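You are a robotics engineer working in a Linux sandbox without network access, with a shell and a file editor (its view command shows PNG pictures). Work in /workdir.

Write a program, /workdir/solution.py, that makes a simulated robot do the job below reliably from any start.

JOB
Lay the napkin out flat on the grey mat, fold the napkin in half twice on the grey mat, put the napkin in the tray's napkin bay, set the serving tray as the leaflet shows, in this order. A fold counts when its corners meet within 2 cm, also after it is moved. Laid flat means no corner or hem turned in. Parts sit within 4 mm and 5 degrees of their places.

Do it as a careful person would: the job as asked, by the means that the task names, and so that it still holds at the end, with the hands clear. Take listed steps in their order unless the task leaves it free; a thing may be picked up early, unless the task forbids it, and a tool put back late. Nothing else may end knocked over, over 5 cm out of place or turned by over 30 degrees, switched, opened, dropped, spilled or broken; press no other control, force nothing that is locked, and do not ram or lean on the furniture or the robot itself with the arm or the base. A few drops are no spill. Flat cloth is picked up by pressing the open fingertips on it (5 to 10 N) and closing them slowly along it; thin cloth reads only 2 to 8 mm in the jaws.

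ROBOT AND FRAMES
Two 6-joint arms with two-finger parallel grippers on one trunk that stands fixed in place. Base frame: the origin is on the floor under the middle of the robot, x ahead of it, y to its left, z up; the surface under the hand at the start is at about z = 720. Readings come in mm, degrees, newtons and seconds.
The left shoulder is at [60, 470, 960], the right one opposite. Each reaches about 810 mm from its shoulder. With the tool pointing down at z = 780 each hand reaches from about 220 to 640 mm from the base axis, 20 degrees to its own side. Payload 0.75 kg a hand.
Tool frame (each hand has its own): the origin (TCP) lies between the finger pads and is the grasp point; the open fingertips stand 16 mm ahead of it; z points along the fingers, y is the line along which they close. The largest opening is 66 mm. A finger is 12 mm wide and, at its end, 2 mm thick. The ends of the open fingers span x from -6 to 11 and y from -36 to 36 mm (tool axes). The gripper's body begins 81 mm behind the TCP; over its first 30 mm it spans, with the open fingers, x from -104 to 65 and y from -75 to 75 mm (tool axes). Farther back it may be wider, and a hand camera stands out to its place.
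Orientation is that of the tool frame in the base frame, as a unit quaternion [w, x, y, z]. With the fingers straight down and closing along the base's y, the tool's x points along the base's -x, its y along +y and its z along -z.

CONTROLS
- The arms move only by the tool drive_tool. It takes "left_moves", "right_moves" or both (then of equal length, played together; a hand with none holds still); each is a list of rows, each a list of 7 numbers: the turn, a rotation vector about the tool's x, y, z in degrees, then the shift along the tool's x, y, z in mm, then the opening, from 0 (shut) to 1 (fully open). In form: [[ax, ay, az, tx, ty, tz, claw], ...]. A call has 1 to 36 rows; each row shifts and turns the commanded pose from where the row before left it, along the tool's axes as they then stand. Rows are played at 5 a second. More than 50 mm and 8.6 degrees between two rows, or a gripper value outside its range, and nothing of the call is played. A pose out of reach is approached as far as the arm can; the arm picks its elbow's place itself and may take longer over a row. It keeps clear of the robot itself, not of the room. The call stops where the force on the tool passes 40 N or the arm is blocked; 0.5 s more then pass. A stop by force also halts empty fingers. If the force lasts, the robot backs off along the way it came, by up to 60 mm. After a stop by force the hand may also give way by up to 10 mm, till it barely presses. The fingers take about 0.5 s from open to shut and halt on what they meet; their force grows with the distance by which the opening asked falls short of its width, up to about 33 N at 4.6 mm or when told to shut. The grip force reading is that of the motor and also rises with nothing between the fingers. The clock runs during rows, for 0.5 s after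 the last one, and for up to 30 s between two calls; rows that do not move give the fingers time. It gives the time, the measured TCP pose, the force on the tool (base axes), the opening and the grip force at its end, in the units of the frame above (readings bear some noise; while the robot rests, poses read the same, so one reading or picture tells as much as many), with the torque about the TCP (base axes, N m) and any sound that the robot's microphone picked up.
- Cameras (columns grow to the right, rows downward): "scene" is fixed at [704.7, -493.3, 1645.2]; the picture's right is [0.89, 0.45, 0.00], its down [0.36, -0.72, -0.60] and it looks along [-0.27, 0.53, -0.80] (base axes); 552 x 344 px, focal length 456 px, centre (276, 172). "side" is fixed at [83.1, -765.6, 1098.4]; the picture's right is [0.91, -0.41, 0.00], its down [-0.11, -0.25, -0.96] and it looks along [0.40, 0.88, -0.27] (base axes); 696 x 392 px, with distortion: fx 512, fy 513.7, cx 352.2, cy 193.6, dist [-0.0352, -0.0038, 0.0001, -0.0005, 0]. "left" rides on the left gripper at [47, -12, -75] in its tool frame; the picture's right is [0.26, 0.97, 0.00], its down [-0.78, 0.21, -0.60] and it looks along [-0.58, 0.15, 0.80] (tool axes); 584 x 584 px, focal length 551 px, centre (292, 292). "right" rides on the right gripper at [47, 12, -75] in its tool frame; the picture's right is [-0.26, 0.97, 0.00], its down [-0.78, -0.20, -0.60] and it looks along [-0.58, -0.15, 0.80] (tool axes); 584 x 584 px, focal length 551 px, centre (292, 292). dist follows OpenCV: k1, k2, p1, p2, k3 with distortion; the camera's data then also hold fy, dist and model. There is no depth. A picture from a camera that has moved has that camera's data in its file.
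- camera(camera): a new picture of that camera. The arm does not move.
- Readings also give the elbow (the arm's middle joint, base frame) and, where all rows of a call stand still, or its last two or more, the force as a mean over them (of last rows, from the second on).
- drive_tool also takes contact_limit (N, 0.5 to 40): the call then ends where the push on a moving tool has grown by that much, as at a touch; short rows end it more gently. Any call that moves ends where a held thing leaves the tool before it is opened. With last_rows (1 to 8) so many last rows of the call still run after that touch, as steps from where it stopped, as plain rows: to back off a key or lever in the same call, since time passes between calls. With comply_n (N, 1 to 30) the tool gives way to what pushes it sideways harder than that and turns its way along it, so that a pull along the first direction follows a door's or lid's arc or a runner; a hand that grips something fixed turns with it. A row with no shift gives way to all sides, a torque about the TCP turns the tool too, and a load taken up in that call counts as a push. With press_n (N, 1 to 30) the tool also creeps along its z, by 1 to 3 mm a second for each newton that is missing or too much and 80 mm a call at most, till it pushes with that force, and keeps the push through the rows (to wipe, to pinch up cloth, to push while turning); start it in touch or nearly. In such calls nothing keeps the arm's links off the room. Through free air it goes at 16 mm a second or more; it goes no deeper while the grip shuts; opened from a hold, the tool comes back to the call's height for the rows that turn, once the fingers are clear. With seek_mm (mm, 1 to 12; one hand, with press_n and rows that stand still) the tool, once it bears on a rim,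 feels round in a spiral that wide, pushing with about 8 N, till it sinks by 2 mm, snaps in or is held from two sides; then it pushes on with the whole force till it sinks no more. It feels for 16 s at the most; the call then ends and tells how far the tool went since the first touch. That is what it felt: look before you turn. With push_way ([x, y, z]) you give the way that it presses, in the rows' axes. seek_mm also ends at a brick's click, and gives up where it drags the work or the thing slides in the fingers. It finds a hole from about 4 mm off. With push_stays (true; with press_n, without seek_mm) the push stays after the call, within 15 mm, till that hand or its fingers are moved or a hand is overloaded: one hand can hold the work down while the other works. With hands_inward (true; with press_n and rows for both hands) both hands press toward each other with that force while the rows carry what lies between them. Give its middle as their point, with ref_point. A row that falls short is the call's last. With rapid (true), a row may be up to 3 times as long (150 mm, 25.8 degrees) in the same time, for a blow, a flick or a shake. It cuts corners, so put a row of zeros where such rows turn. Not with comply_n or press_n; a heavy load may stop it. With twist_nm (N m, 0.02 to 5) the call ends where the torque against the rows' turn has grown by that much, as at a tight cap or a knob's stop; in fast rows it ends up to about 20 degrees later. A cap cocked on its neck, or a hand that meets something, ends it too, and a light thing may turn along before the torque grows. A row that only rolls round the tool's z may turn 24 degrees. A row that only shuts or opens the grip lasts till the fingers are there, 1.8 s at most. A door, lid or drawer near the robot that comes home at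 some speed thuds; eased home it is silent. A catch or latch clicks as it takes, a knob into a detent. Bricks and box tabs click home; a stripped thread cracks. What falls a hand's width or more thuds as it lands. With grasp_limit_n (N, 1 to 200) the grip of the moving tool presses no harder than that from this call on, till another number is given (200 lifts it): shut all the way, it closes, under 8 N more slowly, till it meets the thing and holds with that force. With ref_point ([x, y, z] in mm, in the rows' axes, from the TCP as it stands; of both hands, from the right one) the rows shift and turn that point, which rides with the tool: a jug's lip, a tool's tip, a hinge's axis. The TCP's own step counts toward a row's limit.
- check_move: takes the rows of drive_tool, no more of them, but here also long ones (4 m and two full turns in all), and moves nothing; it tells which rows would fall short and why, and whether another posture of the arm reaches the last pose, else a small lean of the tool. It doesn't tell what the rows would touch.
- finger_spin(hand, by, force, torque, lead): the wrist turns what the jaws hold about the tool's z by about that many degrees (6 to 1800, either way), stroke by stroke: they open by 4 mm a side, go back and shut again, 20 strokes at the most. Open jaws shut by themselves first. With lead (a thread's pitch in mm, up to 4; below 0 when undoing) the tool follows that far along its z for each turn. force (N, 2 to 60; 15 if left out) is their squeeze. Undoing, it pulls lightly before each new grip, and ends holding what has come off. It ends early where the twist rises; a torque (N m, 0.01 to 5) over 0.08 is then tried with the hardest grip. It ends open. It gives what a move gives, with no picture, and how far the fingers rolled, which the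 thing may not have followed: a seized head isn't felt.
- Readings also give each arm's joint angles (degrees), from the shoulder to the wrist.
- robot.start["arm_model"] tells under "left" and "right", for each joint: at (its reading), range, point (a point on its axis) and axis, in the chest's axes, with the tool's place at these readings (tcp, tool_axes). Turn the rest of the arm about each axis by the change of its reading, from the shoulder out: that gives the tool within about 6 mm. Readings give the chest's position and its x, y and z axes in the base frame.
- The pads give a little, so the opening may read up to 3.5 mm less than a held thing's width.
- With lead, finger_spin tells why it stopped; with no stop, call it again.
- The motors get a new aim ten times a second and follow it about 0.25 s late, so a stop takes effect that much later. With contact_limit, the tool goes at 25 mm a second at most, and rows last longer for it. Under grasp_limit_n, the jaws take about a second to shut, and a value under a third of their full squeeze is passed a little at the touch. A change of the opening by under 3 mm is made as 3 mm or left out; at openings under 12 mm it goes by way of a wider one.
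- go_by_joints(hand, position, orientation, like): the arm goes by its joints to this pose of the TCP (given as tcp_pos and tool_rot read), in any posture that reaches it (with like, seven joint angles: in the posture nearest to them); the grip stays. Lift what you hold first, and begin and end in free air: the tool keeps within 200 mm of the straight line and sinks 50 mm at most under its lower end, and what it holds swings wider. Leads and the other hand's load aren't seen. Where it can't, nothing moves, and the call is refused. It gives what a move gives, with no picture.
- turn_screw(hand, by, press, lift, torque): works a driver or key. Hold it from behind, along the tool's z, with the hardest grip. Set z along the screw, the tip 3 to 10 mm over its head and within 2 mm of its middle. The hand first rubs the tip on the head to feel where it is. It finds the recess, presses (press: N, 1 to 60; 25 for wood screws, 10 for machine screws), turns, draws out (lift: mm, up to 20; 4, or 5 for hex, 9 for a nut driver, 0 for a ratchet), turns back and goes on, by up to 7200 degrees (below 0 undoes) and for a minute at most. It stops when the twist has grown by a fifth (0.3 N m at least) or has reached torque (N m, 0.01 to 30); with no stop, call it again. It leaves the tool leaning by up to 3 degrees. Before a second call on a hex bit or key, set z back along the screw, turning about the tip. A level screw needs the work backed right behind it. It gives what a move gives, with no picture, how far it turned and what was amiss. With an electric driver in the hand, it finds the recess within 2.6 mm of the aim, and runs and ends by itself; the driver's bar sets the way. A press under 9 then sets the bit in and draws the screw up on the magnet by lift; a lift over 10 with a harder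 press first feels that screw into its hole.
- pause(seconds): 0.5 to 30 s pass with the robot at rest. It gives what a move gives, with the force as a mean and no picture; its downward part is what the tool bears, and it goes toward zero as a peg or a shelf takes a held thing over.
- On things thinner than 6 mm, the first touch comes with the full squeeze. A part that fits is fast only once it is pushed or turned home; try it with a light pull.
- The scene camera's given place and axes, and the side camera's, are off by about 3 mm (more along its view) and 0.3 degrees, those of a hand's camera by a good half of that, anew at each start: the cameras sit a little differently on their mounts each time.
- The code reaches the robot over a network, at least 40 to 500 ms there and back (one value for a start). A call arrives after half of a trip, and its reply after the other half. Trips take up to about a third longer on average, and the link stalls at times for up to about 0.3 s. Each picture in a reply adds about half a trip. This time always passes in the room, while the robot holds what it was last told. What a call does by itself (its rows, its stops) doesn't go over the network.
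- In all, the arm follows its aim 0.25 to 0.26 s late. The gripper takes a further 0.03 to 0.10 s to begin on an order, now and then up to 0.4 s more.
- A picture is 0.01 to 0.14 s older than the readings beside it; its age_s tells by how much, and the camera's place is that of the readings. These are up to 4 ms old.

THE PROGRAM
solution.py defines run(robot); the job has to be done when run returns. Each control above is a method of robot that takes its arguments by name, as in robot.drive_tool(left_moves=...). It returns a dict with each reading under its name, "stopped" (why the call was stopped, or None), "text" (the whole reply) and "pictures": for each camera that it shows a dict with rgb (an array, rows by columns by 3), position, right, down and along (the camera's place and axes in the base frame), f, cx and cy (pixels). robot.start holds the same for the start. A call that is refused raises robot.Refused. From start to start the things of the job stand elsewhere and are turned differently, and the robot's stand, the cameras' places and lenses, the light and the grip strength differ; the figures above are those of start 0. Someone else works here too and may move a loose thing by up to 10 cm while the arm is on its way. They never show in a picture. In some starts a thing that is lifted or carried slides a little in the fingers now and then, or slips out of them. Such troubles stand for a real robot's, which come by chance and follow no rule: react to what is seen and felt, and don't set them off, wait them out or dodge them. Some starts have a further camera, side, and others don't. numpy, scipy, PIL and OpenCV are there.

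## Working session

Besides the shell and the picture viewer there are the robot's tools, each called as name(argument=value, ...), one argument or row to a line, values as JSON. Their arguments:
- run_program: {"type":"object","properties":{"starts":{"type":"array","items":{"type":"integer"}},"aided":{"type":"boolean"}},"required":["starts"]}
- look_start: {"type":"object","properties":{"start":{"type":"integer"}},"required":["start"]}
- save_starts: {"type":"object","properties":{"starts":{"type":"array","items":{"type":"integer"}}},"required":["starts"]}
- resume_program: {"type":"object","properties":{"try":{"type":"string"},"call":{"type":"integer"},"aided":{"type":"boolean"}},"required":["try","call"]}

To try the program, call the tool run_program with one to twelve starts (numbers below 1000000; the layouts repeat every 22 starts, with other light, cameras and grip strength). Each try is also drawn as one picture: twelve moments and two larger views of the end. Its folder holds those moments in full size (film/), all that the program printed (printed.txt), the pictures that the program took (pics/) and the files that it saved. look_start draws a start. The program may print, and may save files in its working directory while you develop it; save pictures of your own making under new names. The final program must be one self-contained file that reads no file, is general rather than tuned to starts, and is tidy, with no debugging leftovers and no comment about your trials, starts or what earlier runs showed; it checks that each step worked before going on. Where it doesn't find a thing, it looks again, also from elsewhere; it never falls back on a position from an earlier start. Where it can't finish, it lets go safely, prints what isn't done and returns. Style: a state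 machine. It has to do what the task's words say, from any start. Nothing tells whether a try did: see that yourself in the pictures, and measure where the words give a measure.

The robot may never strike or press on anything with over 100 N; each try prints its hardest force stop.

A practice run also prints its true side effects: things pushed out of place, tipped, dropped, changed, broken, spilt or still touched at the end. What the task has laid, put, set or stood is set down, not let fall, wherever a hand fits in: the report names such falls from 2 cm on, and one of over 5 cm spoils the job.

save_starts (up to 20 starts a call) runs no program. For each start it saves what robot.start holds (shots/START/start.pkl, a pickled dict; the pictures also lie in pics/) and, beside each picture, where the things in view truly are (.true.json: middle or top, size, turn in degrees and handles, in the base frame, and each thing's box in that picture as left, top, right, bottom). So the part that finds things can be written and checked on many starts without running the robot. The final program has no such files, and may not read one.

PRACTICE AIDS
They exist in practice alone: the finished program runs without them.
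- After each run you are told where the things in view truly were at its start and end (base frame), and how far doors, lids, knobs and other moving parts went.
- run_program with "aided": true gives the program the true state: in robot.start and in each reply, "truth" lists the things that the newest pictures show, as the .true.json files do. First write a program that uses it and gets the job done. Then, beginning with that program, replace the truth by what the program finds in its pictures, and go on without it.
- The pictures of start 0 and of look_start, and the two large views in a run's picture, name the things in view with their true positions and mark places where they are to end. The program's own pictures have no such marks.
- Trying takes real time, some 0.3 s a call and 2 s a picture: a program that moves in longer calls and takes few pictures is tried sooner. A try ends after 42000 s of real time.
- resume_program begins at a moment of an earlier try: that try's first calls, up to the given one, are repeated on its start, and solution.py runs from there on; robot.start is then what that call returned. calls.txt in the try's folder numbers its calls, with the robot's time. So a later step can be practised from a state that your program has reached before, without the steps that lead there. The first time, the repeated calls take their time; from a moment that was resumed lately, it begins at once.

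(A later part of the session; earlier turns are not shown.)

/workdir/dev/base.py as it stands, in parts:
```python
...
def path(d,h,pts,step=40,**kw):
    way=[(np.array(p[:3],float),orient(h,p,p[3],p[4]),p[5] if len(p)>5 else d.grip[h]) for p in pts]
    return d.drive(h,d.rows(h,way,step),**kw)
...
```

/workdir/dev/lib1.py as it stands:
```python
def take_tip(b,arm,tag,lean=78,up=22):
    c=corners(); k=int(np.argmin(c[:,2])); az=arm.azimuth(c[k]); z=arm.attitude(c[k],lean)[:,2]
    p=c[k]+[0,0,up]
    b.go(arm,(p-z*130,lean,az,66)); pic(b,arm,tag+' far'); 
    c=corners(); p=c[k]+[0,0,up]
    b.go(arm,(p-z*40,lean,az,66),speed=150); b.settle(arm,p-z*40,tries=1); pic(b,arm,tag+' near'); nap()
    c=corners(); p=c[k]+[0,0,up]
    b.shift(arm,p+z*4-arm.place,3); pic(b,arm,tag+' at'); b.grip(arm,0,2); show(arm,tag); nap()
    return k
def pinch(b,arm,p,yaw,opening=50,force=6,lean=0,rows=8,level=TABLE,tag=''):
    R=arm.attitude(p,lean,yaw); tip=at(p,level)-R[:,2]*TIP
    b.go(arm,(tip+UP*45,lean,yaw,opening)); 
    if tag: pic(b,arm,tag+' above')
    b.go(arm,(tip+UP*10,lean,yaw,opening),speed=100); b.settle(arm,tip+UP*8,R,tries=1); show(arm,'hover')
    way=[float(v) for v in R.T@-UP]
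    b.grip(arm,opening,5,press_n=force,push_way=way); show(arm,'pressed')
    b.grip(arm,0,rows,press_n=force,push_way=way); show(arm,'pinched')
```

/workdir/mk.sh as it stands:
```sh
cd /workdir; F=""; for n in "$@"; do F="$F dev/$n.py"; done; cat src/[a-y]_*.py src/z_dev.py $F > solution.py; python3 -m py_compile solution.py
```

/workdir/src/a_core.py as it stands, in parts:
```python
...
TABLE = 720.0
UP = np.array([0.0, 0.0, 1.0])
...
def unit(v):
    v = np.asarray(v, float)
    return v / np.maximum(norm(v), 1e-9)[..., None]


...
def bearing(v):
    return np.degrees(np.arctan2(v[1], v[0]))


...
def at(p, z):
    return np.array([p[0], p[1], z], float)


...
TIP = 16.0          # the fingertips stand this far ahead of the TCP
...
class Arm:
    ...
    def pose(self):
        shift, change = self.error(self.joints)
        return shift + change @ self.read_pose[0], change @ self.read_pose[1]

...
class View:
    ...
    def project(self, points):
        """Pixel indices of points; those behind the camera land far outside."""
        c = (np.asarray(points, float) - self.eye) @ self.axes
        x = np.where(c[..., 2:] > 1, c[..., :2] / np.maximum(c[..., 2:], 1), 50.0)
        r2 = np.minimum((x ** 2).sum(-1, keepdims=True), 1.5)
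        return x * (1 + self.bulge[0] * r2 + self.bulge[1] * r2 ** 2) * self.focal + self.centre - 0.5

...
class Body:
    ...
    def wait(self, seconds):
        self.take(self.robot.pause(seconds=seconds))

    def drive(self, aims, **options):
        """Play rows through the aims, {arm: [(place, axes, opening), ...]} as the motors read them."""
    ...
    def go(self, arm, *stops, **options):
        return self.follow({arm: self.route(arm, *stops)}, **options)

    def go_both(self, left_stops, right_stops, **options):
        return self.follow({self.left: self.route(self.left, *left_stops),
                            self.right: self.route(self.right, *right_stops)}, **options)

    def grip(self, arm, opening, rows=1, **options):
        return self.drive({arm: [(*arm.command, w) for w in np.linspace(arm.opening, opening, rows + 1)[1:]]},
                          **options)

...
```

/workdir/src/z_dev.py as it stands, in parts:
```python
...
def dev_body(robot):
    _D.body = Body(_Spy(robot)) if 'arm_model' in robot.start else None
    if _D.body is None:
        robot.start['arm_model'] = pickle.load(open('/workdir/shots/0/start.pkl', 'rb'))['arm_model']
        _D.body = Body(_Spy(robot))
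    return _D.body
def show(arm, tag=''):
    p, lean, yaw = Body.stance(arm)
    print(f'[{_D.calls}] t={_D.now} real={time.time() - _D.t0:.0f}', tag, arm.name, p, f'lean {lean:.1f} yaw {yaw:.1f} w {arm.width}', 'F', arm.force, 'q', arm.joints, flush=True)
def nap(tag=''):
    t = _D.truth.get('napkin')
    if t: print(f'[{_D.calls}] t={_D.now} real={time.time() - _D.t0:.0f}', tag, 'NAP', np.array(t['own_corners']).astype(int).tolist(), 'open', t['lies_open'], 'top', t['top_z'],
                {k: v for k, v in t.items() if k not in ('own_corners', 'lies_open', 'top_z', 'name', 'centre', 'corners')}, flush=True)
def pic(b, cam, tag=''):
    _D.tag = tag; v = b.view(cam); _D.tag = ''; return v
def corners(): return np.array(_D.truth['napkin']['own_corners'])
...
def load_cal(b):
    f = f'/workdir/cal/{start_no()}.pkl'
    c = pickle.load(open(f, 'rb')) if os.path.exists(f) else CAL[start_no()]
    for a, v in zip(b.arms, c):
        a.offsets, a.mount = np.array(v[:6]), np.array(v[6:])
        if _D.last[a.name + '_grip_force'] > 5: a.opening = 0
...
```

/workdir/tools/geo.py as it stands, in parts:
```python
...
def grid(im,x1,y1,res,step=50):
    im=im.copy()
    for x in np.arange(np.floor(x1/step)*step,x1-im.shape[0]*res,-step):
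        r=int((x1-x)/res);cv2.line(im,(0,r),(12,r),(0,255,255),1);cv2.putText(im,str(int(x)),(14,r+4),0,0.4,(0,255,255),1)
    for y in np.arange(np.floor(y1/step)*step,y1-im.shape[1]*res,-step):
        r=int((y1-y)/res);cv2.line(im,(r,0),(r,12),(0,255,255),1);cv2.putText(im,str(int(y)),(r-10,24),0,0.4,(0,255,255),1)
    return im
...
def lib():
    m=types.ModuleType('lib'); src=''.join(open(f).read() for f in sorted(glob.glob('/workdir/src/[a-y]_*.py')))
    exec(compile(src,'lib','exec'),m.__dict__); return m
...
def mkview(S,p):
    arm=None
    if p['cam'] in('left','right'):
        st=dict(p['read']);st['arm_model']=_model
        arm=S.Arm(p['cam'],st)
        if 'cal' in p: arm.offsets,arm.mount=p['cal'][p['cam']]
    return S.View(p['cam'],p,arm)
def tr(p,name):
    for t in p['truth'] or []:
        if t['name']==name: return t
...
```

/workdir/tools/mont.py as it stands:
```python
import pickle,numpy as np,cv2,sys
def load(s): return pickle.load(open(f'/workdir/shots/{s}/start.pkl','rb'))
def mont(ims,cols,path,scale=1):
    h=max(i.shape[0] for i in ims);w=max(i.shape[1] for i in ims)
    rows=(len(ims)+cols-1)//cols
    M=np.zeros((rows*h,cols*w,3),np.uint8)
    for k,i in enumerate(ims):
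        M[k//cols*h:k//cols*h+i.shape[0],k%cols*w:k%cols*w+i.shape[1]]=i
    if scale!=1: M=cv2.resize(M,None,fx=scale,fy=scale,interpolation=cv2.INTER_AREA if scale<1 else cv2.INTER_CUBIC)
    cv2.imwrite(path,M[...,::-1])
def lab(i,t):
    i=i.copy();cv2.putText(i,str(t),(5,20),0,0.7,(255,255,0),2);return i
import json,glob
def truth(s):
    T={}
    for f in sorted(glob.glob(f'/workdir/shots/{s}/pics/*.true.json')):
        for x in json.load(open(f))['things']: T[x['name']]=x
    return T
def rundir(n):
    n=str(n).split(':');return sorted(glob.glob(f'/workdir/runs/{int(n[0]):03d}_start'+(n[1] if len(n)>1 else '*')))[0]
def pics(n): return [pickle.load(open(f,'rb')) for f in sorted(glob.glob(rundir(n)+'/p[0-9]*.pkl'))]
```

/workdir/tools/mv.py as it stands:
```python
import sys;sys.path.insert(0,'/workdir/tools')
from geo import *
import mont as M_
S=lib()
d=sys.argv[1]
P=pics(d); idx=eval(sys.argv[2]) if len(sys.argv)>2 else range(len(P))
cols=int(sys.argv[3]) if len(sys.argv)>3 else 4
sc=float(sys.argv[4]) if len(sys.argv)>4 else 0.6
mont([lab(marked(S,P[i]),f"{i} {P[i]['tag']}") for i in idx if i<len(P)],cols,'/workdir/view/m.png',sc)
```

View /workdir/view/m.png

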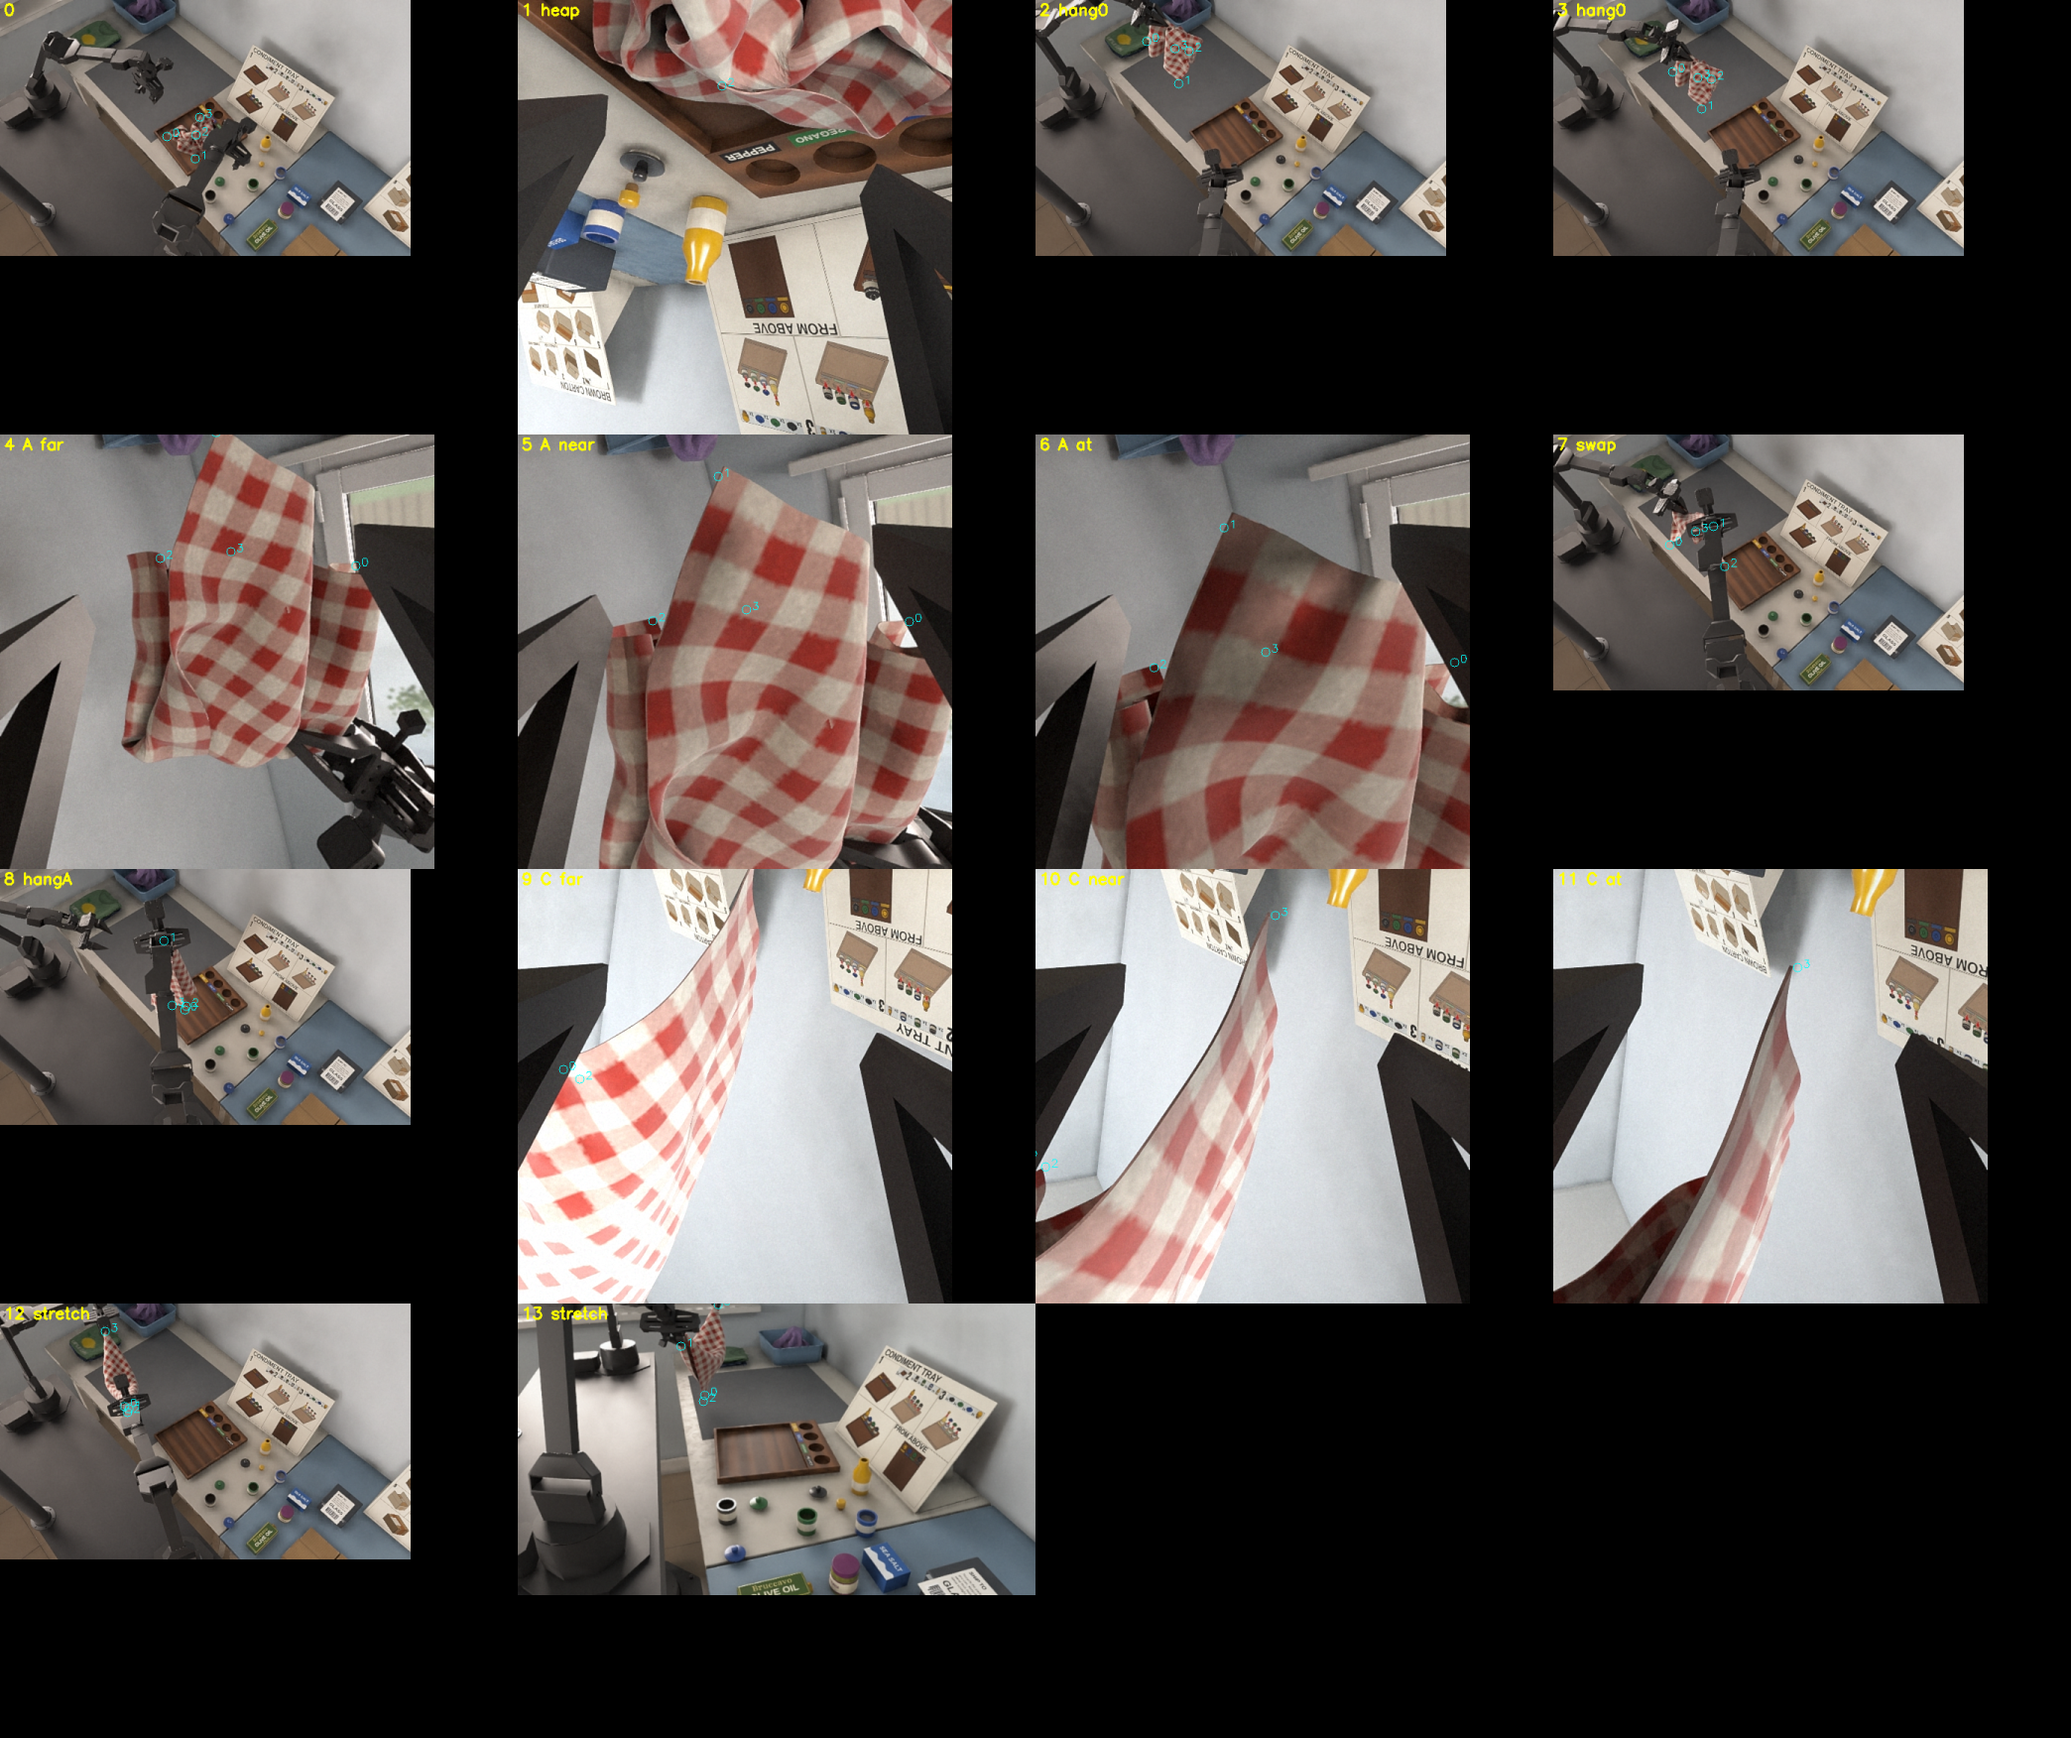

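```bash
cd /workdir; cat > dev/e9.py <<'E'
def run(robot):
    b=dev_body(robot); L,R=b.arms; load_cal(b)
    b.go_both([((400,620,1000),0,-110)],[((250,215,1000),55,72)],speed=150); b.wait(0.5)
    b.go_both([((400,620,975),0,-110),((655,470,742),12,-130)],[((250,215,975),55,72),((370,140,745),44,55)],speed=120); 
    pic(b,'scene','laid'); nap(); show(L); show(R)
    b.drive({L:[(*L.command,40)],R:[(*R.command,40)]})
    b.go_both([((670,480,830),20,-130),((400,400,1120),-25,20,66)],[((350,110,800),44,55),((280,-200,1000),30,50,66)],speed=200)
    pic(b,'scene','free'); pic(b,L,'free'); nap(); show(L)
    c=corners(); m=(c[0]+c[2])/2; mid=(c[1]+c[3])/2; d=unit(at(mid-m,0))
    pinch(b,L,m+d*38,bearing(d),opening=44,force=5,tag='tip')
    b.go(L,(L.place+UP*70+d*30,0,None),speed=100); pic(b,'scene','lift'); pic(b,'side','lift'); nap(); show(L)
E
sh mk.sh lib1 e9
```

```text
(no output)
```

resume_program(
  try="014_start3",
  call=37,
  aided=true,
)

```text
start 3: the program ran to its end; ended at 83 s after 17 calls; force stops 0; side effects: table napkin is still touched; picture: runs/015_start3/film.png
truly, at the start (base frame, mm): napkin middle [459.0, -83.0, 747.0], its own corners [[380.0, 24.0, 727.0], [396.0, -148.0, 727.0], [452.0, -93.0, 797.0], [559.0, 3.0, 727.0]], 21% lying open; grey mat top [568.0, 320.0, 720.0], turned -90.0 degrees; tray's napkin bay top [449.0, -75.0, 726.0], turned -96.0 degrees; serving tray middle [489.0, -79.0, 730.0], turned -96.0 degrees; oil cruet middle [654.0, -321.0, 767.0], turned 137.0 degrees; yellow stopper middle [579.0, -370.0, 733.0], turned 22.0 degrees; salt pot middle [600.0, -454.0, 743.0], turned -26.0 degrees; blue lid middle [311.0, -444.0, 732.0], turned -86.0 degrees; oregano pot middle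 [478.0, -413.0, 743.0], turned -38.0 degrees; green lid middle [394.0, -305.0, 732.0], turned 136.0 degrees; pepper pot middle [315.0, -332.0, 743.0], turned -85.0 degrees; black lid middle [547.0, -304.0, 732.0], turned 19.0 degrees; olive oil tin middle [362.0, -575.0, 740.0], turned 0.0 degrees; caper jar middle [493.0, -575.0, 753.0], turned -90.0 degrees; sea salt box middle [583.0, -570.0, 740.0], turned -86.0 degrees
truly, at the end (base frame, mm): napkin middle [450.0, 342.0, 741.0], its own corners [[333.0, 406.0, 795.0], [363.0, 135.0, 721.0], [349.0, 397.0, 781.0], [649.0, 496.0, 729.0]], 37% lying open; grey mat top [568.0, 320.0, 720.0], turned -90.0 degrees; tray's napkin bay top [449.0, -75.0, 726.0], turned -96.0 degrees; serving tray middle [489.0, -79.0, 730.0], turned -96.0 degrees; oil cruet middle [654.0, -321.0, 767.0], turned 137.0 degrees; yellow stopper middle [579.0, -370.0, 733.0], turned 22.0 degrees; salt pot middle [600.0, -454.0, 743.0], turned -26.0 degrees; blue lid middle [311.0, -444.0, 732.0], turned -86.0 degrees; oregano pot middle [478.0, -413.0, 743.0], turned -38.0 degrees; green lid middle [394.0, -305.0, 732.0], turned 136.0 degrees; pepper pot middle [315.0, -332.0, 743.0], turned -85.0 degrees; black lid middle [547.0, -304.0, 732.0], turned 19.0 degrees; folded t-shirt middle [471.0, 749.0, 751.0], turned -89.0 degrees; folded t-shirt middle [468.0, 753.0, 730.0], turned -91.0 degrees
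[4] t=60.6 real=30  NAP [[318, 427, 721], [367, 144, 733], [322, 392, 725], [666, 482, 751]] open 0.4 top 770.0 {}
[4] t=60.6 real=30  left [655.3 471.3 742.1] lean 11.1 yaw -129.9 w 1.1 F [-6.8  0.   3. ] q [   0.    58.3   57.1   -0.6   53.2 -129.7]
[4] t=60.6 real=30  right [367.5 145.1 746.3] lean 44.0 yaw 55.3 w 1.8 F [ -5.7 -10.5   3.6] q [63.4 62.1 59.3  1.1 13.8 11. ]
[8] t=68.2 real=44  NAP [[318, 427, 721], [362, 136, 721], [322, 392, 725], [661, 488, 729]] open 0.42 top 767.0 {}
[8] t=68.2 real=44  left [ 405.6  401.4 1115.8] lean -22.0 yaw 19.9 w 66.0 F [11.5 -2.1  5.4] q [ 11.5  15.2  61.6  -0.7 125.   31.3]
[12] t=74.8 real=50 hover left [354.6 393.  743.4] lean 0.3 yaw -26.9 w 43.1 F [1.4 0.3 3.3] q [ 14.9  23.2 130.4  -1.   25.8 -11.4]
[13] t=76.5 real=53 pressed left [354.3 392.7 737.2] lean 0.4 yaw -26.9 w 43.1 F [ 1.4 -0.   5. ] q [ 15.   24.4 130.5  -1.   24.5 -11.3]
[14] t=80.4 real=67 pinched left [354.  391.9 737.1] lean 0.3 yaw -26.9 w 2.2 F [-1.   0.1  8. ] q [ 15.2  24.4 130.5  -0.9  24.6 -11.3]
[17] t=82.3 real=77  NAP [[333, 406, 795], [363, 135, 721], [349, 397, 781], [649, 496, 729]] open 0.37 top 804.0 {}
[17] t=82.3 real=77  left [373.6 383.2 797. ] lean -1.5 yaw -27.5 w 2.2 F [-0.9  0.3 -5.4] q [ 15.6  16.8 124.1  -0.3  40.4 -11.8]
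```

```bash
cd /workdir; python3 tools/mv.py 15 "[1,2,3,5]" 2 0.7
```

```text
(no output)
```

View /workdir/view/m.png

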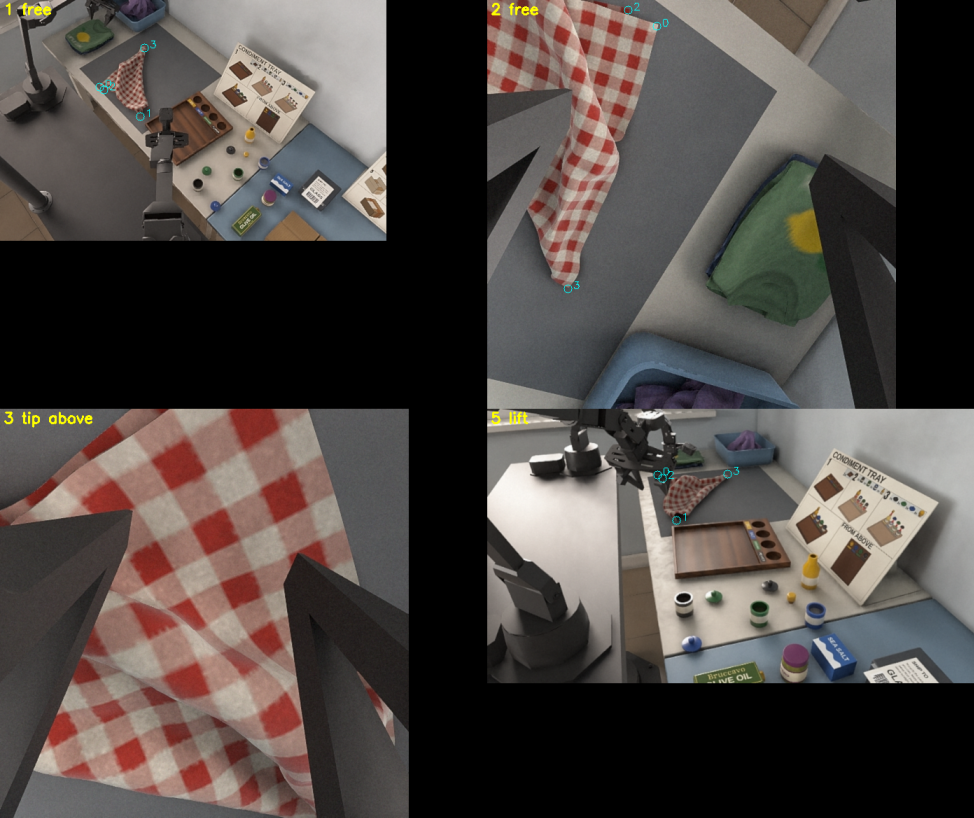

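```bash
cd /workdir; cat >> dev/lib1.py <<'E'
def unpinch(b,arm,opening=44,force=4,rows=5):
    way=[float(v) for v in arm.pose[1].T@-UP]
    b.grip(arm,0,3,press_n=force,push_way=way)
    b.grip(arm,opening,rows,press_n=force,push_way=way)
E
cat > dev/e10.py <<'E'
def run(robot):
    b=dev_body(robot); L,R=b.arms; load_cal(b)
    pic(b,'scene'); nap()
    for force in (1,6):
        c=corners(); d=unit(unit(at(c[1]-c[2],0))+unit(at(c[3]-c[2],0)))
        pinch(b,L,c[2]+d*42,bearing(d),opening=40,force=force,tag='tip',rows=6)
        p=L.place; pic(b,L,'pinched'); nap('pinched')
        b.go(L,(p+UP*50+d*15,0,None),speed=100); pic(b,L,'lift'); nap('lift'); show(L)
        b.go(L,(p+UP*4,0,None),speed=100); unpinch(b,L,40); b.go(L,(L.place+UP*70,0,None,66)); pic(b,L,'undone'); nap('undone')
    c=corners(); d=unit(unit(at(c[1]-c[2],0))+unit(at(c[3]-c[2],0)))
    p=at(c[2]+d*20,TABLE+TIP+10)
    b.go(L,(p+UP*30,0,bearing(d),0),(p,0,None,0),speed=100)
    b.grip(L,0,5,press_n=3); show(L); P,Rr=L.command
    b.drive({L:[(P+d*10*k,Rr,0) for k in range(1,7)]},press_n=3); show(L); pic(b,L,'slid'); nap('slid')
    b.go(L,(L.place+UP*100-d*60,0,None,66)); pic(b,L,'slid'); nap('slid')
E
sh mk.sh lib1 e10
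```

```text
(no output)
```

resume_program(
  try="015_start3",
  call=8,
  aided=true,
)

```text
start 3: the program ran to its end; ended at 66 s after 35 calls; force stops 0; side effects: none; picture: runs/016_start3/film.png
truly, at the start (base frame, mm): napkin middle [459.0, -83.0, 747.0], its own corners [[380.0, 24.0, 727.0], [396.0, -148.0, 727.0], [452.0, -93.0, 797.0], [559.0, 3.0, 727.0]], 21% lying open; grey mat top [568.0, 320.0, 720.0], turned -90.0 degrees; tray's napkin bay top [449.0, -75.0, 726.0], turned -96.0 degrees; serving tray middle [489.0, -79.0, 730.0], turned -96.0 degrees; oil cruet middle [654.0, -321.0, 767.0], turned 137.0 degrees; yellow stopper middle [579.0, -370.0, 733.0], turned 22.0 degrees; salt pot middle [600.0, -454.0, 743.0], turned -26.0 degrees; blue lid middle [311.0, -444.0, 732.0], turned -86.0 degrees; oregano pot middle [478.0, -413.0, 743.0], turned -38.0 degrees; green lid middle [394.0, -305.0, 732.0], turned 136.0 degrees; pepper pot middle [315.0, -332.0, 743.0], turned -85.0 degrees; black lid middle [547.0, -304.0, 732.0], turned 19.0 degrees; olive oil tin middle [362.0, -575.0, 740.0], turned 0.0 degrees; caper jar middle [493.0, -575.0, 753.0], turned -90.0 degrees; sea salt box middle [583.0, -570.0, 740.0], turned -86.0 degrees
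truly, at the end (base frame, mm): napkin middle [362.0, 163.0, 738.0], its own corners [[340.0, 315.0, 743.0], [361.0, 113.0, 720.0], [466.0, 183.0, 733.0], [428.0, 217.0, 721.0]], 22% lying open; grey mat top [568.0, 320.0, 720.0], turned -90.0 degrees; tray's napkin bay top [449.0, -75.0, 726.0], turned -96.0 degrees; serving tray middle [489.0, -79.0, 730.0], turned -96.0 degrees; oil cruet middle [654.0, -321.0, 767.0], turned 137.0 degrees; yellow stopper middle [579.0, -370.0, 733.0], turned 22.0 degrees; salt pot middle [600.0, -454.0, 743.0], turned -26.0 degrees; blue lid middle [311.0, -444.0, 732.0], turned -86.0 degrees; oregano pot middle [478.0, -413.0, 743.0], turned -38.0 degrees; green lid middle [394.0, -305.0, 732.0], turned 136.0 degrees; pepper pot middle [315.0, -332.0, 743.0], turned -85.0 degrees; black lid middle [547.0, -304.0, 732.0], turned 19.0 degrees; olive oil tin middle [362.0, -575.0, 740.0], turned 0.0 degrees
=2  NAP [[344, 245, 1172], [354, 88, 1061], [456, 142, 1124], [417, 180, 1134]] open 0.12 top 1307.0 {}
[5] t=21.8 real=15 hover left [415.4 145.4 743.8] lean 0.1 yaw -188.1 w 38.3 F [-3.9  3.6  3. ] q [  42.5   43.9   85.6   -0.4   50.  -145.6]
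[6] t=23.5 real=21 pressed left [415.7 146.1 741.1] lean 0.1 yaw -188.1 w 38.3 F [-4.   3.4  3.1] q [  42.5   44.2   85.6   -0.4   49.8 -145.7]
[7] t=31.2 real=45 pinched left [417.5 145.  737.1] lean 0.5 yaw -188.2 w 1.5 F [-4.8  4.   4.3] q [  42.4   44.9   85.3   -0.4   49.1 -145.7]
[8] t=31.2 real=47 pinched NAP [[331, 313, 748], [365, 114, 720], [485, 205, 725], [447, 241, 721]] open 0.23 top 791.0 {}
[10] t=33.2 real=55 lift NAP [[335, 317, 744], [365, 114, 721], [477, 205, 726], [444, 243, 721]] open 0.21 top 802.0 {}
[10] t=33.2 real=55  left [403.6 150.1 774.7] lean -0.6 yaw -188.3 w 1.5 F [ 6.8 -5.3 -5.3] q [  43.1   38.9   88.3   -0.4   53.2 -145.1]
[15] t=40.0 real=78 undone NAP [[335, 316, 745], [365, 114, 721], [482, 184, 736], [443, 255, 721]] open 0.23 top 796.0 {}
[19] t=43.6 real=82 hover left [441.5 194.3 742.6] lean 0.1 yaw -195.4 w 39.6 F [-1.2  0.7  2. ] q [  36.    42.5   88.8   -0.4   48.3 -159.3]
[20] t=45.4 real=85 pressed left [442.8 193.3 736.6] lean 0.6 yaw -195.4 w 39.8 F [-4.2  3.1  7.2] q [  36.    43.3   88.7   -0.4   47.1 -159.3]
[21] t=48.9 real=97 pinched left [444.5 192.5 736.6] lean 0.7 yaw -195.3 w 1.3 F [-3.2  2.4  8.5] q [  35.9   43.6   88.2   -0.4   47.3 -159.3]
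[22] t=48.9 real=98 pinched NAP [[334, 316, 745], [365, 114, 721], [487, 203, 734], [432, 231, 721]] open 0.23 top 795.0 {}
[24] t=50.9 real=106 lift NAP [[335, 316, 744], [365, 114, 720], [486, 204, 737], [422, 216, 723]] open 0.22 top 795.0 {}
[24] t=50.9 real=106  left [428.4 200.2 770.2] lean -1.1 yaw -195.3 w 1.3 F [ 7.4 -6.  -3.8] q [  36.4   37.7   91.7   -0.4   51.4 -158.9]
[29] t=57.5 real=125 undone NAP [[334, 315, 746], [365, 114, 720], [481, 193, 733], [453, 188, 723]] open 0.22 top 794.0 {}
[31] t=62.0 real=129  left [458.3 185.4 735.3] lean -0.6 yaw -158.2 w 0.0 F [-5.8  4.1  3.7] q [  35.8   46.6   82.1   -0.6   51.6 -122.2]
[32] t=63.9 real=133  left [431.5 179.9 735.5] lean 1.0 yaw -155.5 w 0.0 F [12.4  1.1  5.3] q [  38.5   43.1   89.4   -1.7   46.2 -116. ]
[33] t=63.9 real=134 slid NAP [[334, 315, 746], [365, 114, 720], [482, 194, 733], [439, 186, 721]] open 0.22 top 794.0 {}
[35] t=65.9 real=142 slid NAP [[340, 315, 743], [361, 113, 720], [466, 183, 733], [428, 217, 721]] open 0.22 top 796.0 {}
```

```bash
cd /workdir; tail -18 runs/015_start3/calls.txt | tr '\n' ';'
```

```text
37 52.1 s camera;38 54.6 s drive_tool;39 55.8 s pause;40 60.6 s drive_tool;41 60.8 s camera;42 62.0 s drive_tool;43 68.2 s drive_tool;44 68.4 s camera;45 68.7 s camera;46 72.4 s drive_tool;47 72.6 s camera;48 73.9 s drive_tool;49 74.8 s drive_tool;50 76.5 s drive_tool;51 80.4 s drive_tool;52 82.3 s drive_tool;53 82.5 s camera;54 82.8 s camera;
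```

resume_program(
  try="015_start3",
  call=45,
  aided=true,
)

```text
start 3: the program ran to its end; ended at 113 s after 35 calls; force stops 0; side effects: none; picture: runs/017_start3/film.png
truly, at the start (base frame, mm): napkin middle [459.0, -83.0, 747.0], its own corners [[380.0, 24.0, 727.0], [396.0, -148.0, 727.0], [452.0, -93.0, 797.0], [559.0, 3.0, 727.0]], 21% lying open; grey mat top [568.0, 320.0, 720.0], turned -90.0 degrees; tray's napkin bay top [449.0, -75.0, 726.0], turned -96.0 degrees; serving tray middle [489.0, -79.0, 730.0], turned -96.0 degrees; oil cruet middle [654.0, -321.0, 767.0], turned 137.0 degrees; yellow stopper middle [579.0, -370.0, 733.0], turned 22.0 degrees; salt pot middle [600.0, -454.0, 743.0], turned -26.0 degrees; blue lid middle [311.0, -444.0, 732.0], turned -86.0 degrees; oregano pot middle [478.0, -413.0, 743.0], turned -38.0 degrees; green lid middle [394.0, -305.0, 732.0], turned 136.0 degrees; pepper pot middle [315.0, -332.0, 743.0], turned -85.0 degrees; black lid middle [547.0, -304.0, 732.0], turned 19.0 degrees; olive oil tin middle [362.0, -575.0, 740.0], turned 0.0 degrees; caper jar middle [493.0, -575.0, 753.0], turned -90.0 degrees; sea salt box middle [583.0, -570.0, 740.0], turned -86.0 degrees
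truly, at the end (base frame, mm): napkin middle [453.0, 331.0, 730.0], its own corners [[331.0, 378.0, 721.0], [354.0, 138.0, 721.0], [339.0, 350.0, 723.0], [634.0, 507.0, 722.0]], 41% lying open; grey mat top [568.0, 320.0, 720.0], turned -90.0 degrees; tray's napkin bay top [449.0, -75.0, 726.0], turned -96.0 degrees; serving tray middle [489.0, -79.0, 730.0], turned -96.0 degrees; oil cruet middle [654.0, -321.0, 767.0], turned 137.0 degrees; yellow stopper middle [579.0, -370.0, 733.0], turned 22.0 degrees; salt pot middle [600.0, -454.0, 743.0], turned -26.0 degrees; blue lid middle [311.0, -444.0, 732.0], turned -86.0 degrees; oregano pot middle [478.0, -413.0, 743.0], turned -38.0 degrees; green lid middle [394.0, -305.0, 732.0], turned 136.0 degrees; pepper pot middle [315.0, -332.0, 743.0], turned -85.0 degrees; black lid middle [547.0, -304.0, 732.0], turned 19.0 degrees; folded t-shirt middle [471.0, 749.0, 751.0], turned -89.0 degrees; folded t-shirt middle [468.0, 753.0, 730.0], turned -91.0 degrees
[1] t=0 real=1  NAP [[318, 427, 721], [362, 136, 721], [322, 392, 725], [661, 488, 729]] open 0.42 top 767.0 {}
[5] t=74.7 real=6 hover left [357.7 369.2 744.2] lean 0.1 yaw -32.5 w 40.3 F [-1.3  0.1  2.3] q [ 19.   24.1 128.1  -0.7  27.5 -13.3]
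[6] t=76.4 real=10 pressed left [356.8 369.3 741.9] lean -0.2 yaw -32.6 w 40.3 F [ 0.2 -0.3  3.1] q [ 19.   24.6 128.1  -0.7  27.3 -13.4]
[7] t=78.5 real=14 pinched left [357.9 368.3 741.2] lean 0.3 yaw -33.1 w 0.0 F [ 0.8 -0.5  3. ] q [ 19.   24.6 128.2  -0.3  26.7 -14.1]
[8] t=78.5 real=14 pinched NAP [[318, 427, 721], [362, 136, 721], [322, 392, 725], [661, 488, 729]] open 0.42 top 767.0 {}
[10] t=80.5 real=17 lift NAP [[318, 427, 721], [362, 136, 721], [322, 392, 725], [661, 488, 729]] open 0.42 top 767.0 {}
[10] t=80.5 real=17  left [364.  365.  782.5] lean -1.5 yaw -32.7 w 0.0 F [ 0.2  0.8 -5.9] q [ 19.2  18.7 125.2  -0.4  37.4 -13.3]
[15] t=87.6 real=30 undone NAP [[309, 412, 721], [362, 137, 721], [315, 380, 721], [648, 495, 727]] open 0.42 top 767.0 {}
[19] t=91.7 real=33 hover left [349.2 358.4 743.7] lean -0.2 yaw -30.2 w 40.0 F [-2.2  0.7  2.8] q [ 21.2  23.9 128.8  -0.5  27.3  -8.9]
[20] t=93.4 real=37 pressed left [350.  358.4 736.9] lean -0.1 yaw -30.2 w 40.0 F [-3.6  1.1  8.4] q [ 21.2  25.2 128.8  -0.5  25.9  -8.9]
[21] t=96.7 real=50 pinched left [352.8 359.1 737.1] lean 0.3 yaw -29.9 w 2.2 F [-2.3  0.6  8.8] q [ 20.9  25.3 128.5  -0.6  25.8  -8.9]
[22] t=96.7 real=52 pinched NAP [[304, 393, 721], [362, 137, 721], [317, 371, 726], [635, 503, 727]] open 0.41 top 765.0 {}
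[24] t=98.7 real=61 lift NAP [[306, 387, 755], [362, 137, 721], [323, 367, 769], [630, 507, 727]] open 0.39 top 783.0 {}
[24] t=98.7 real=61  left [358.1 355.3 777.5] lean -1.4 yaw -29.9 w 2.2 F [-1.   1.  -5.3] q [ 21.2  19.3 125.8  -0.5  36.2  -8.5]
[29] t=104.9 real=82 undone NAP [[306, 403, 721], [358, 138, 721], [312, 370, 726], [630, 507, 727]] open 0.42 top 766.0 {}
[31] t=108.8 real=87  left [329.4 361.3 741.5] lean 0.0 yaw -27.8 w 0.0 F [ 0.8 -0.3  3.1] q [ 22.2  22.4 133.3  -0.6  24.1  -5.3]
[32] t=110.7 real=93  left [379.6 335.5 737.1] lean -0.1 yaw -27.5 w 0.0 F [-5.9  3.2  9.2] q [ 23.   28.6 120.6  -0.6  30.6  -4.3]
[33] t=110.7 real=94 slid NAP [[337, 372, 721], [358, 137, 721], [348, 350, 721], [634, 507, 722]] open 0.4 top 767.0 {}
[35] t=112.6 real=99 slid NAP [[331, 378, 721], [354, 138, 721], [339, 350, 723], [634, 507, 722]] open 0.41 top 766.0 {}
```

```bash
cd /workdir; cat > dev/e11.py <<'E'
def run(robot):
    b=dev_body(robot); L,R=b.arms; load_cal(b)
    b.grip(L,40); b.go(L,((670,480,830),20,-130),((380,430,860),0,-81,44)); pic(b,'scene'); nap()
    c=corners(); u=unit(at(c[3]-c[0],0)); v=unit(at(c[1]-c[0],0))
    pinch(b,L,c[0]+u*30+v*11,bearing(v),opening=42,force=6,tag='strip',rows=6); pic(b,L,'pinched')
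    b.go_both([((400,440,900),0,-90),((560,400,1100),25,-90)],[((390,135,900),55,75),((560,95,1100),70,80)],speed=150); b.wait(1); pic(b,'side','curtain'); pic(b,'scene','curtain'); nap(); show(L); show(R)
    b.go_both([((640,372,1075),35,-90)],[((630,62,1075),78,80)],speed=100); b.wait(0.5); pic(b,'side','curtain'); nap()
    b.go_both([((330,420,742),0,-90)],[((320,110,745),30,85)],speed=110); pic(b,'scene','laid'); nap(); show(L); show(R)
    b.drive({L:[(*L.command,40)],R:[(*R.command,40)]})
    b.go_both([((330,440,830),0,-90),((330,470,1120),-10,-50,66)],[((310,90,810),44,80),((280,-200,1000),30,50,66)],speed=200)
    pic(b,'scene','free'); pic(b,L,'free'); nap(); show(L)
E
sh mk.sh lib1 e11
```

```text
(no output)
```

resume_program(
  try="015_start3",
  call=41,
  aided=true,
)

```text
start 3: the program ran to its end; ended at 96 s after 23 calls; force stops 0; side effects: none; picture: runs/018_start3/film.png
truly, at the start (base frame, mm): napkin middle [459.0, -83.0, 747.0], its own corners [[380.0, 24.0, 727.0], [396.0, -148.0, 727.0], [452.0, -93.0, 797.0], [559.0, 3.0, 727.0]], 21% lying open; grey mat top [568.0, 320.0, 720.0], turned -90.0 degrees; tray's napkin bay top [449.0, -75.0, 726.0], turned -96.0 degrees; serving tray middle [489.0, -79.0, 730.0], turned -96.0 degrees; oil cruet middle [654.0, -321.0, 767.0], turned 137.0 degrees; yellow stopper middle [579.0, -370.0, 733.0], turned 22.0 degrees; salt pot middle [600.0, -454.0, 743.0], turned -26.0 degrees; blue lid middle [311.0, -444.0, 732.0], turned -86.0 degrees; oregano pot middle [478.0, -413.0, 743.0], turned -38.0 degrees; green lid middle [394.0, -305.0, 732.0], turned 136.0 degrees; pepper pot middle [315.0, -332.0, 743.0], turned -85.0 degrees; black lid middle [547.0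, -304.0, 732.0], turned 19.0 degrees; olive oil tin middle [362.0, -575.0, 740.0], turned 0.0 degrees; caper jar middle [493.0, -575.0, 753.0], turned -90.0 degrees; sea salt box middle [583.0, -570.0, 740.0], turned -86.0 degrees
truly, at the end (base frame, mm): napkin middle [474.0, 246.0, 723.0], its own corners [[318.0, 429.0, 721.0], [321.0, 79.0, 721.0], [643.0, 47.0, 721.0], [606.0, 417.0, 721.0]], 85% lying open; grey mat top [568.0, 320.0, 720.0], turned -90.0 degrees; tray's napkin bay top [449.0, -75.0, 726.0], turned -96.0 degrees; serving tray middle [489.0, -79.0, 730.0], turned -96.0 degrees; oil cruet middle [654.0, -321.0, 767.0], turned 137.0 degrees; yellow stopper middle [579.0, -370.0, 733.0], turned 22.0 degrees; salt pot middle [600.0, -454.0, 743.0], turned -26.0 degrees; blue lid middle [311.0, -444.0, 732.0], turned -86.0 degrees; oregano pot middle [478.0, -413.0, 743.0], turned -38.0 degrees; green lid middle [394.0, -305.0, 732.0], turned 136.0 degrees; pepper pot middle [315.0, -332.0, 743.0], turned -85.0 degrees; black lid middle [547.0, -304.0, 732.0], turned 19.0 degrees
[3] t=65.1 real=12  NAP [[318, 427, 721], [367, 145, 733], [322, 392, 725], [660, 487, 729]] open 0.41 top 770.0 {}
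[7] t=69.4 real=22 hover left [350.7 421.3 743.9] lean 0.6 yaw -80.1 w 43.1 F [ 1.2 -0.4  2.6] q [  9.8  22.2 132.7  -0.9  24.3 -69.8]
[8] t=71.6 real=28 pressed left [349.1 421.3 736.6] lean 0.2 yaw -80.2 w 40.7 F [-1.   0.5  8.4] q [  9.7  23.6 132.7  -0.4  23.2 -70.3]
[9] t=74.9 real=37 pinched left [350.4 420.5 736.7] lean 0.5 yaw -79.8 w 1.8 F [-1.9  0.7  8.7] q [  9.9  23.6 132.6  -0.9  23.  -69.4]
[14] t=81.1 real=58  NAP [[572, 411, 1064], [570, 92, 1088], [550, 32, 804], [556, 395, 753]] open 0.16 top 1122.0 {}
[14] t=81.1 real=58  left [ 557.9  400.4 1092.8] lean 23.8 yaw -90.2 w 1.8 F [-8.4  1.5 -4.7] q [  8.1  13.   69.8  -0.5  73.1 -82. ]
[14] t=81.1 real=58  right [ 558.9   93.1 1098.9] lean 71.0 yaw 79.6 w 1.8 F [-11.  -12.7  -4.1] q [ 48.4  50.4  28.1   0.4  29.7 -27.3]
[17] t=85.0 real=68  NAP [[658, 382, 1037], [643, 58, 1062], [630, -4, 779], [642, 363, 727]] open 0.16 top 1096.0 {}
[19] t=90.6 real=85  NAP [[320, 431, 721], [327, 104, 734], [643, 47, 721], [606, 417, 721]] open 0.82 top 771.0 {}
[19] t=90.6 real=85  left [330.8 419.5 741.7] lean -0.0 yaw -90.2 w 1.8 F [3.  0.3 2.1] q [ 10.6  21.  136.4  -0.4  22.4 -79.5]
[19] t=90.6 real=85  right [323.4 109.6 746. ] lean 30.4 yaw 85.0 w 1.8 F [ -4.6 -10.4   2. ] q [ 65.6  55.9  66.3  -0.4  26.7 -14.9]
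[23] t=95.3 real=96  NAP [[318, 429, 721], [321, 79, 721], [643, 47, 721], [606, 417, 721]] open 0.85 top 752.0 {}
[23] t=95.3 real=96  left [ 330.   471.1 1113.9] lean -10.8 yaw -50.5 w 65.8 F [-6.4 -0.8 -4.6] q [  0.   -9.1  90.2  -0.6 109.3 -50.5]
```

```bash
cd /workdir; python3 tools/mv.py 18 "[1,2,3,4,7,8]" 3 0.65; tail -3 runs/018_start3/calls.txt
```

```text
62 95.3 s drive_tool
63 95.5 s camera
64 95.8 s camera
```

View /workdir/view/m.png

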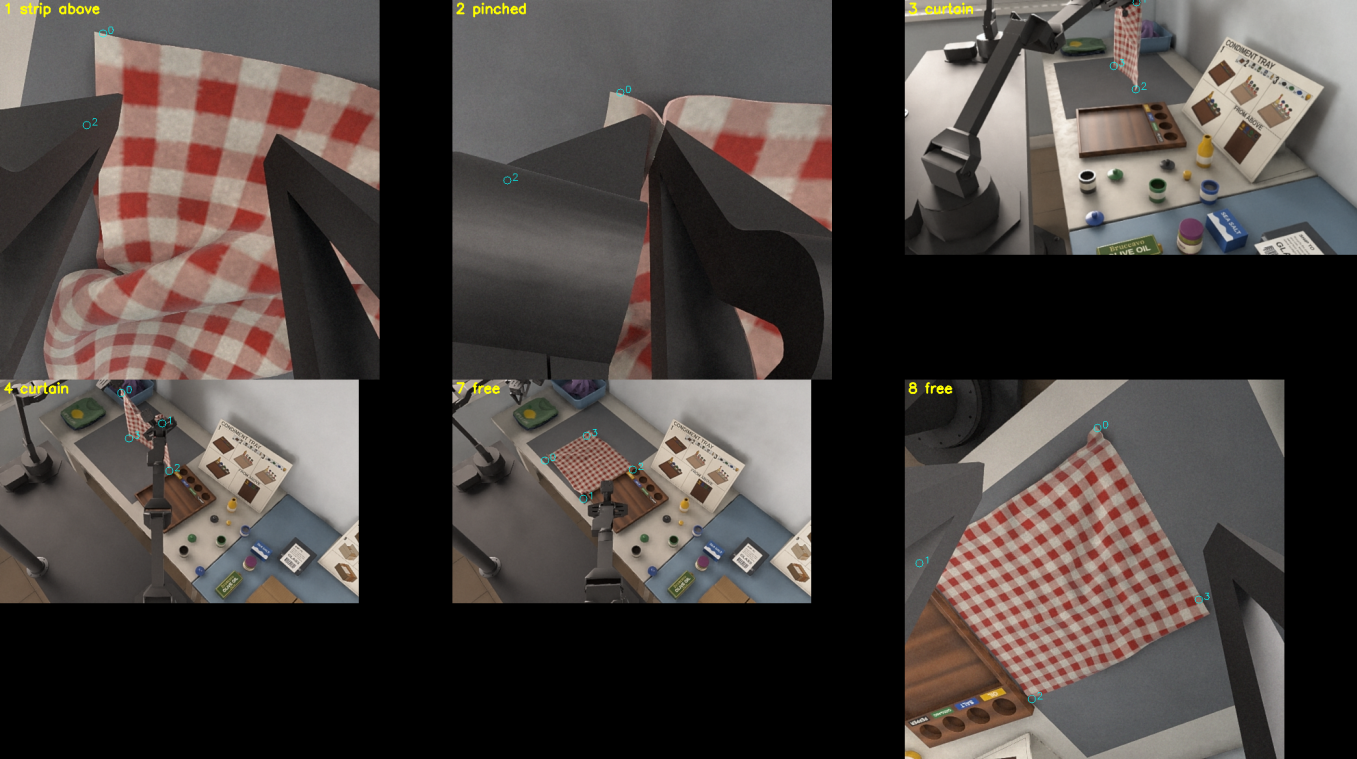

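```bash
cd /workdir; cat >> tools/geo.py <<'E'
def vortho(v,x0,x1,y0,y1,z=721,res=1.0):
    xs=np.arange(x1,x0,-res);ys=np.arange(y1,y0,-res)
    X=np.stack([*np.meshgrid(xs,ys,indexing='ij'),np.full((len(xs),len(ys)),float(z))],-1)
    u=v.project(X).astype(np.float32)
    return cv2.remap(v.rgb,u[...,0],u[...,1],cv2.INTER_CUBIC)
def topview(S,p,box=(250,750,0,600),res=1.0):
    im=grid(vortho(mkview(S,p),*box,721,res),box[1],box[3],res);n=tr(p,'napkin')
    if n:
        for k,c in enumerate(n['own_corners']):
            u=(int((box[3]-c[1])/res),int((box[1]-c[0])/res));cv2.circle(im,u,4,(0,255,255),1);cv2.putText(im,str(k),(u[0]+5,u[1]),0,0.5,(0,255,255),1)
    return im
E
cat > tools/tv.py <<'E'
import sys;sys.path.insert(0,'/workdir/tools')
from geo import *
S=lib();P=pics(sys.argv[1]);idx=eval(sys.argv[2]);cols=int(sys.argv[3]);res=float(sys.argv[4]);box=eval(sys.argv[5]) if len(sys.argv)>5 else (250,750,0,600)
mont([lab(topview(S,P[i],box,res),f"{i} {P[i]['tag']}") for i in idx if i<len(P)],cols,'/workdir/view/m.png')
E
python3 tools/tv.py 18 "[8]" 1 0.55 "(280,680,10,470)"
```

```text
(no output)
```

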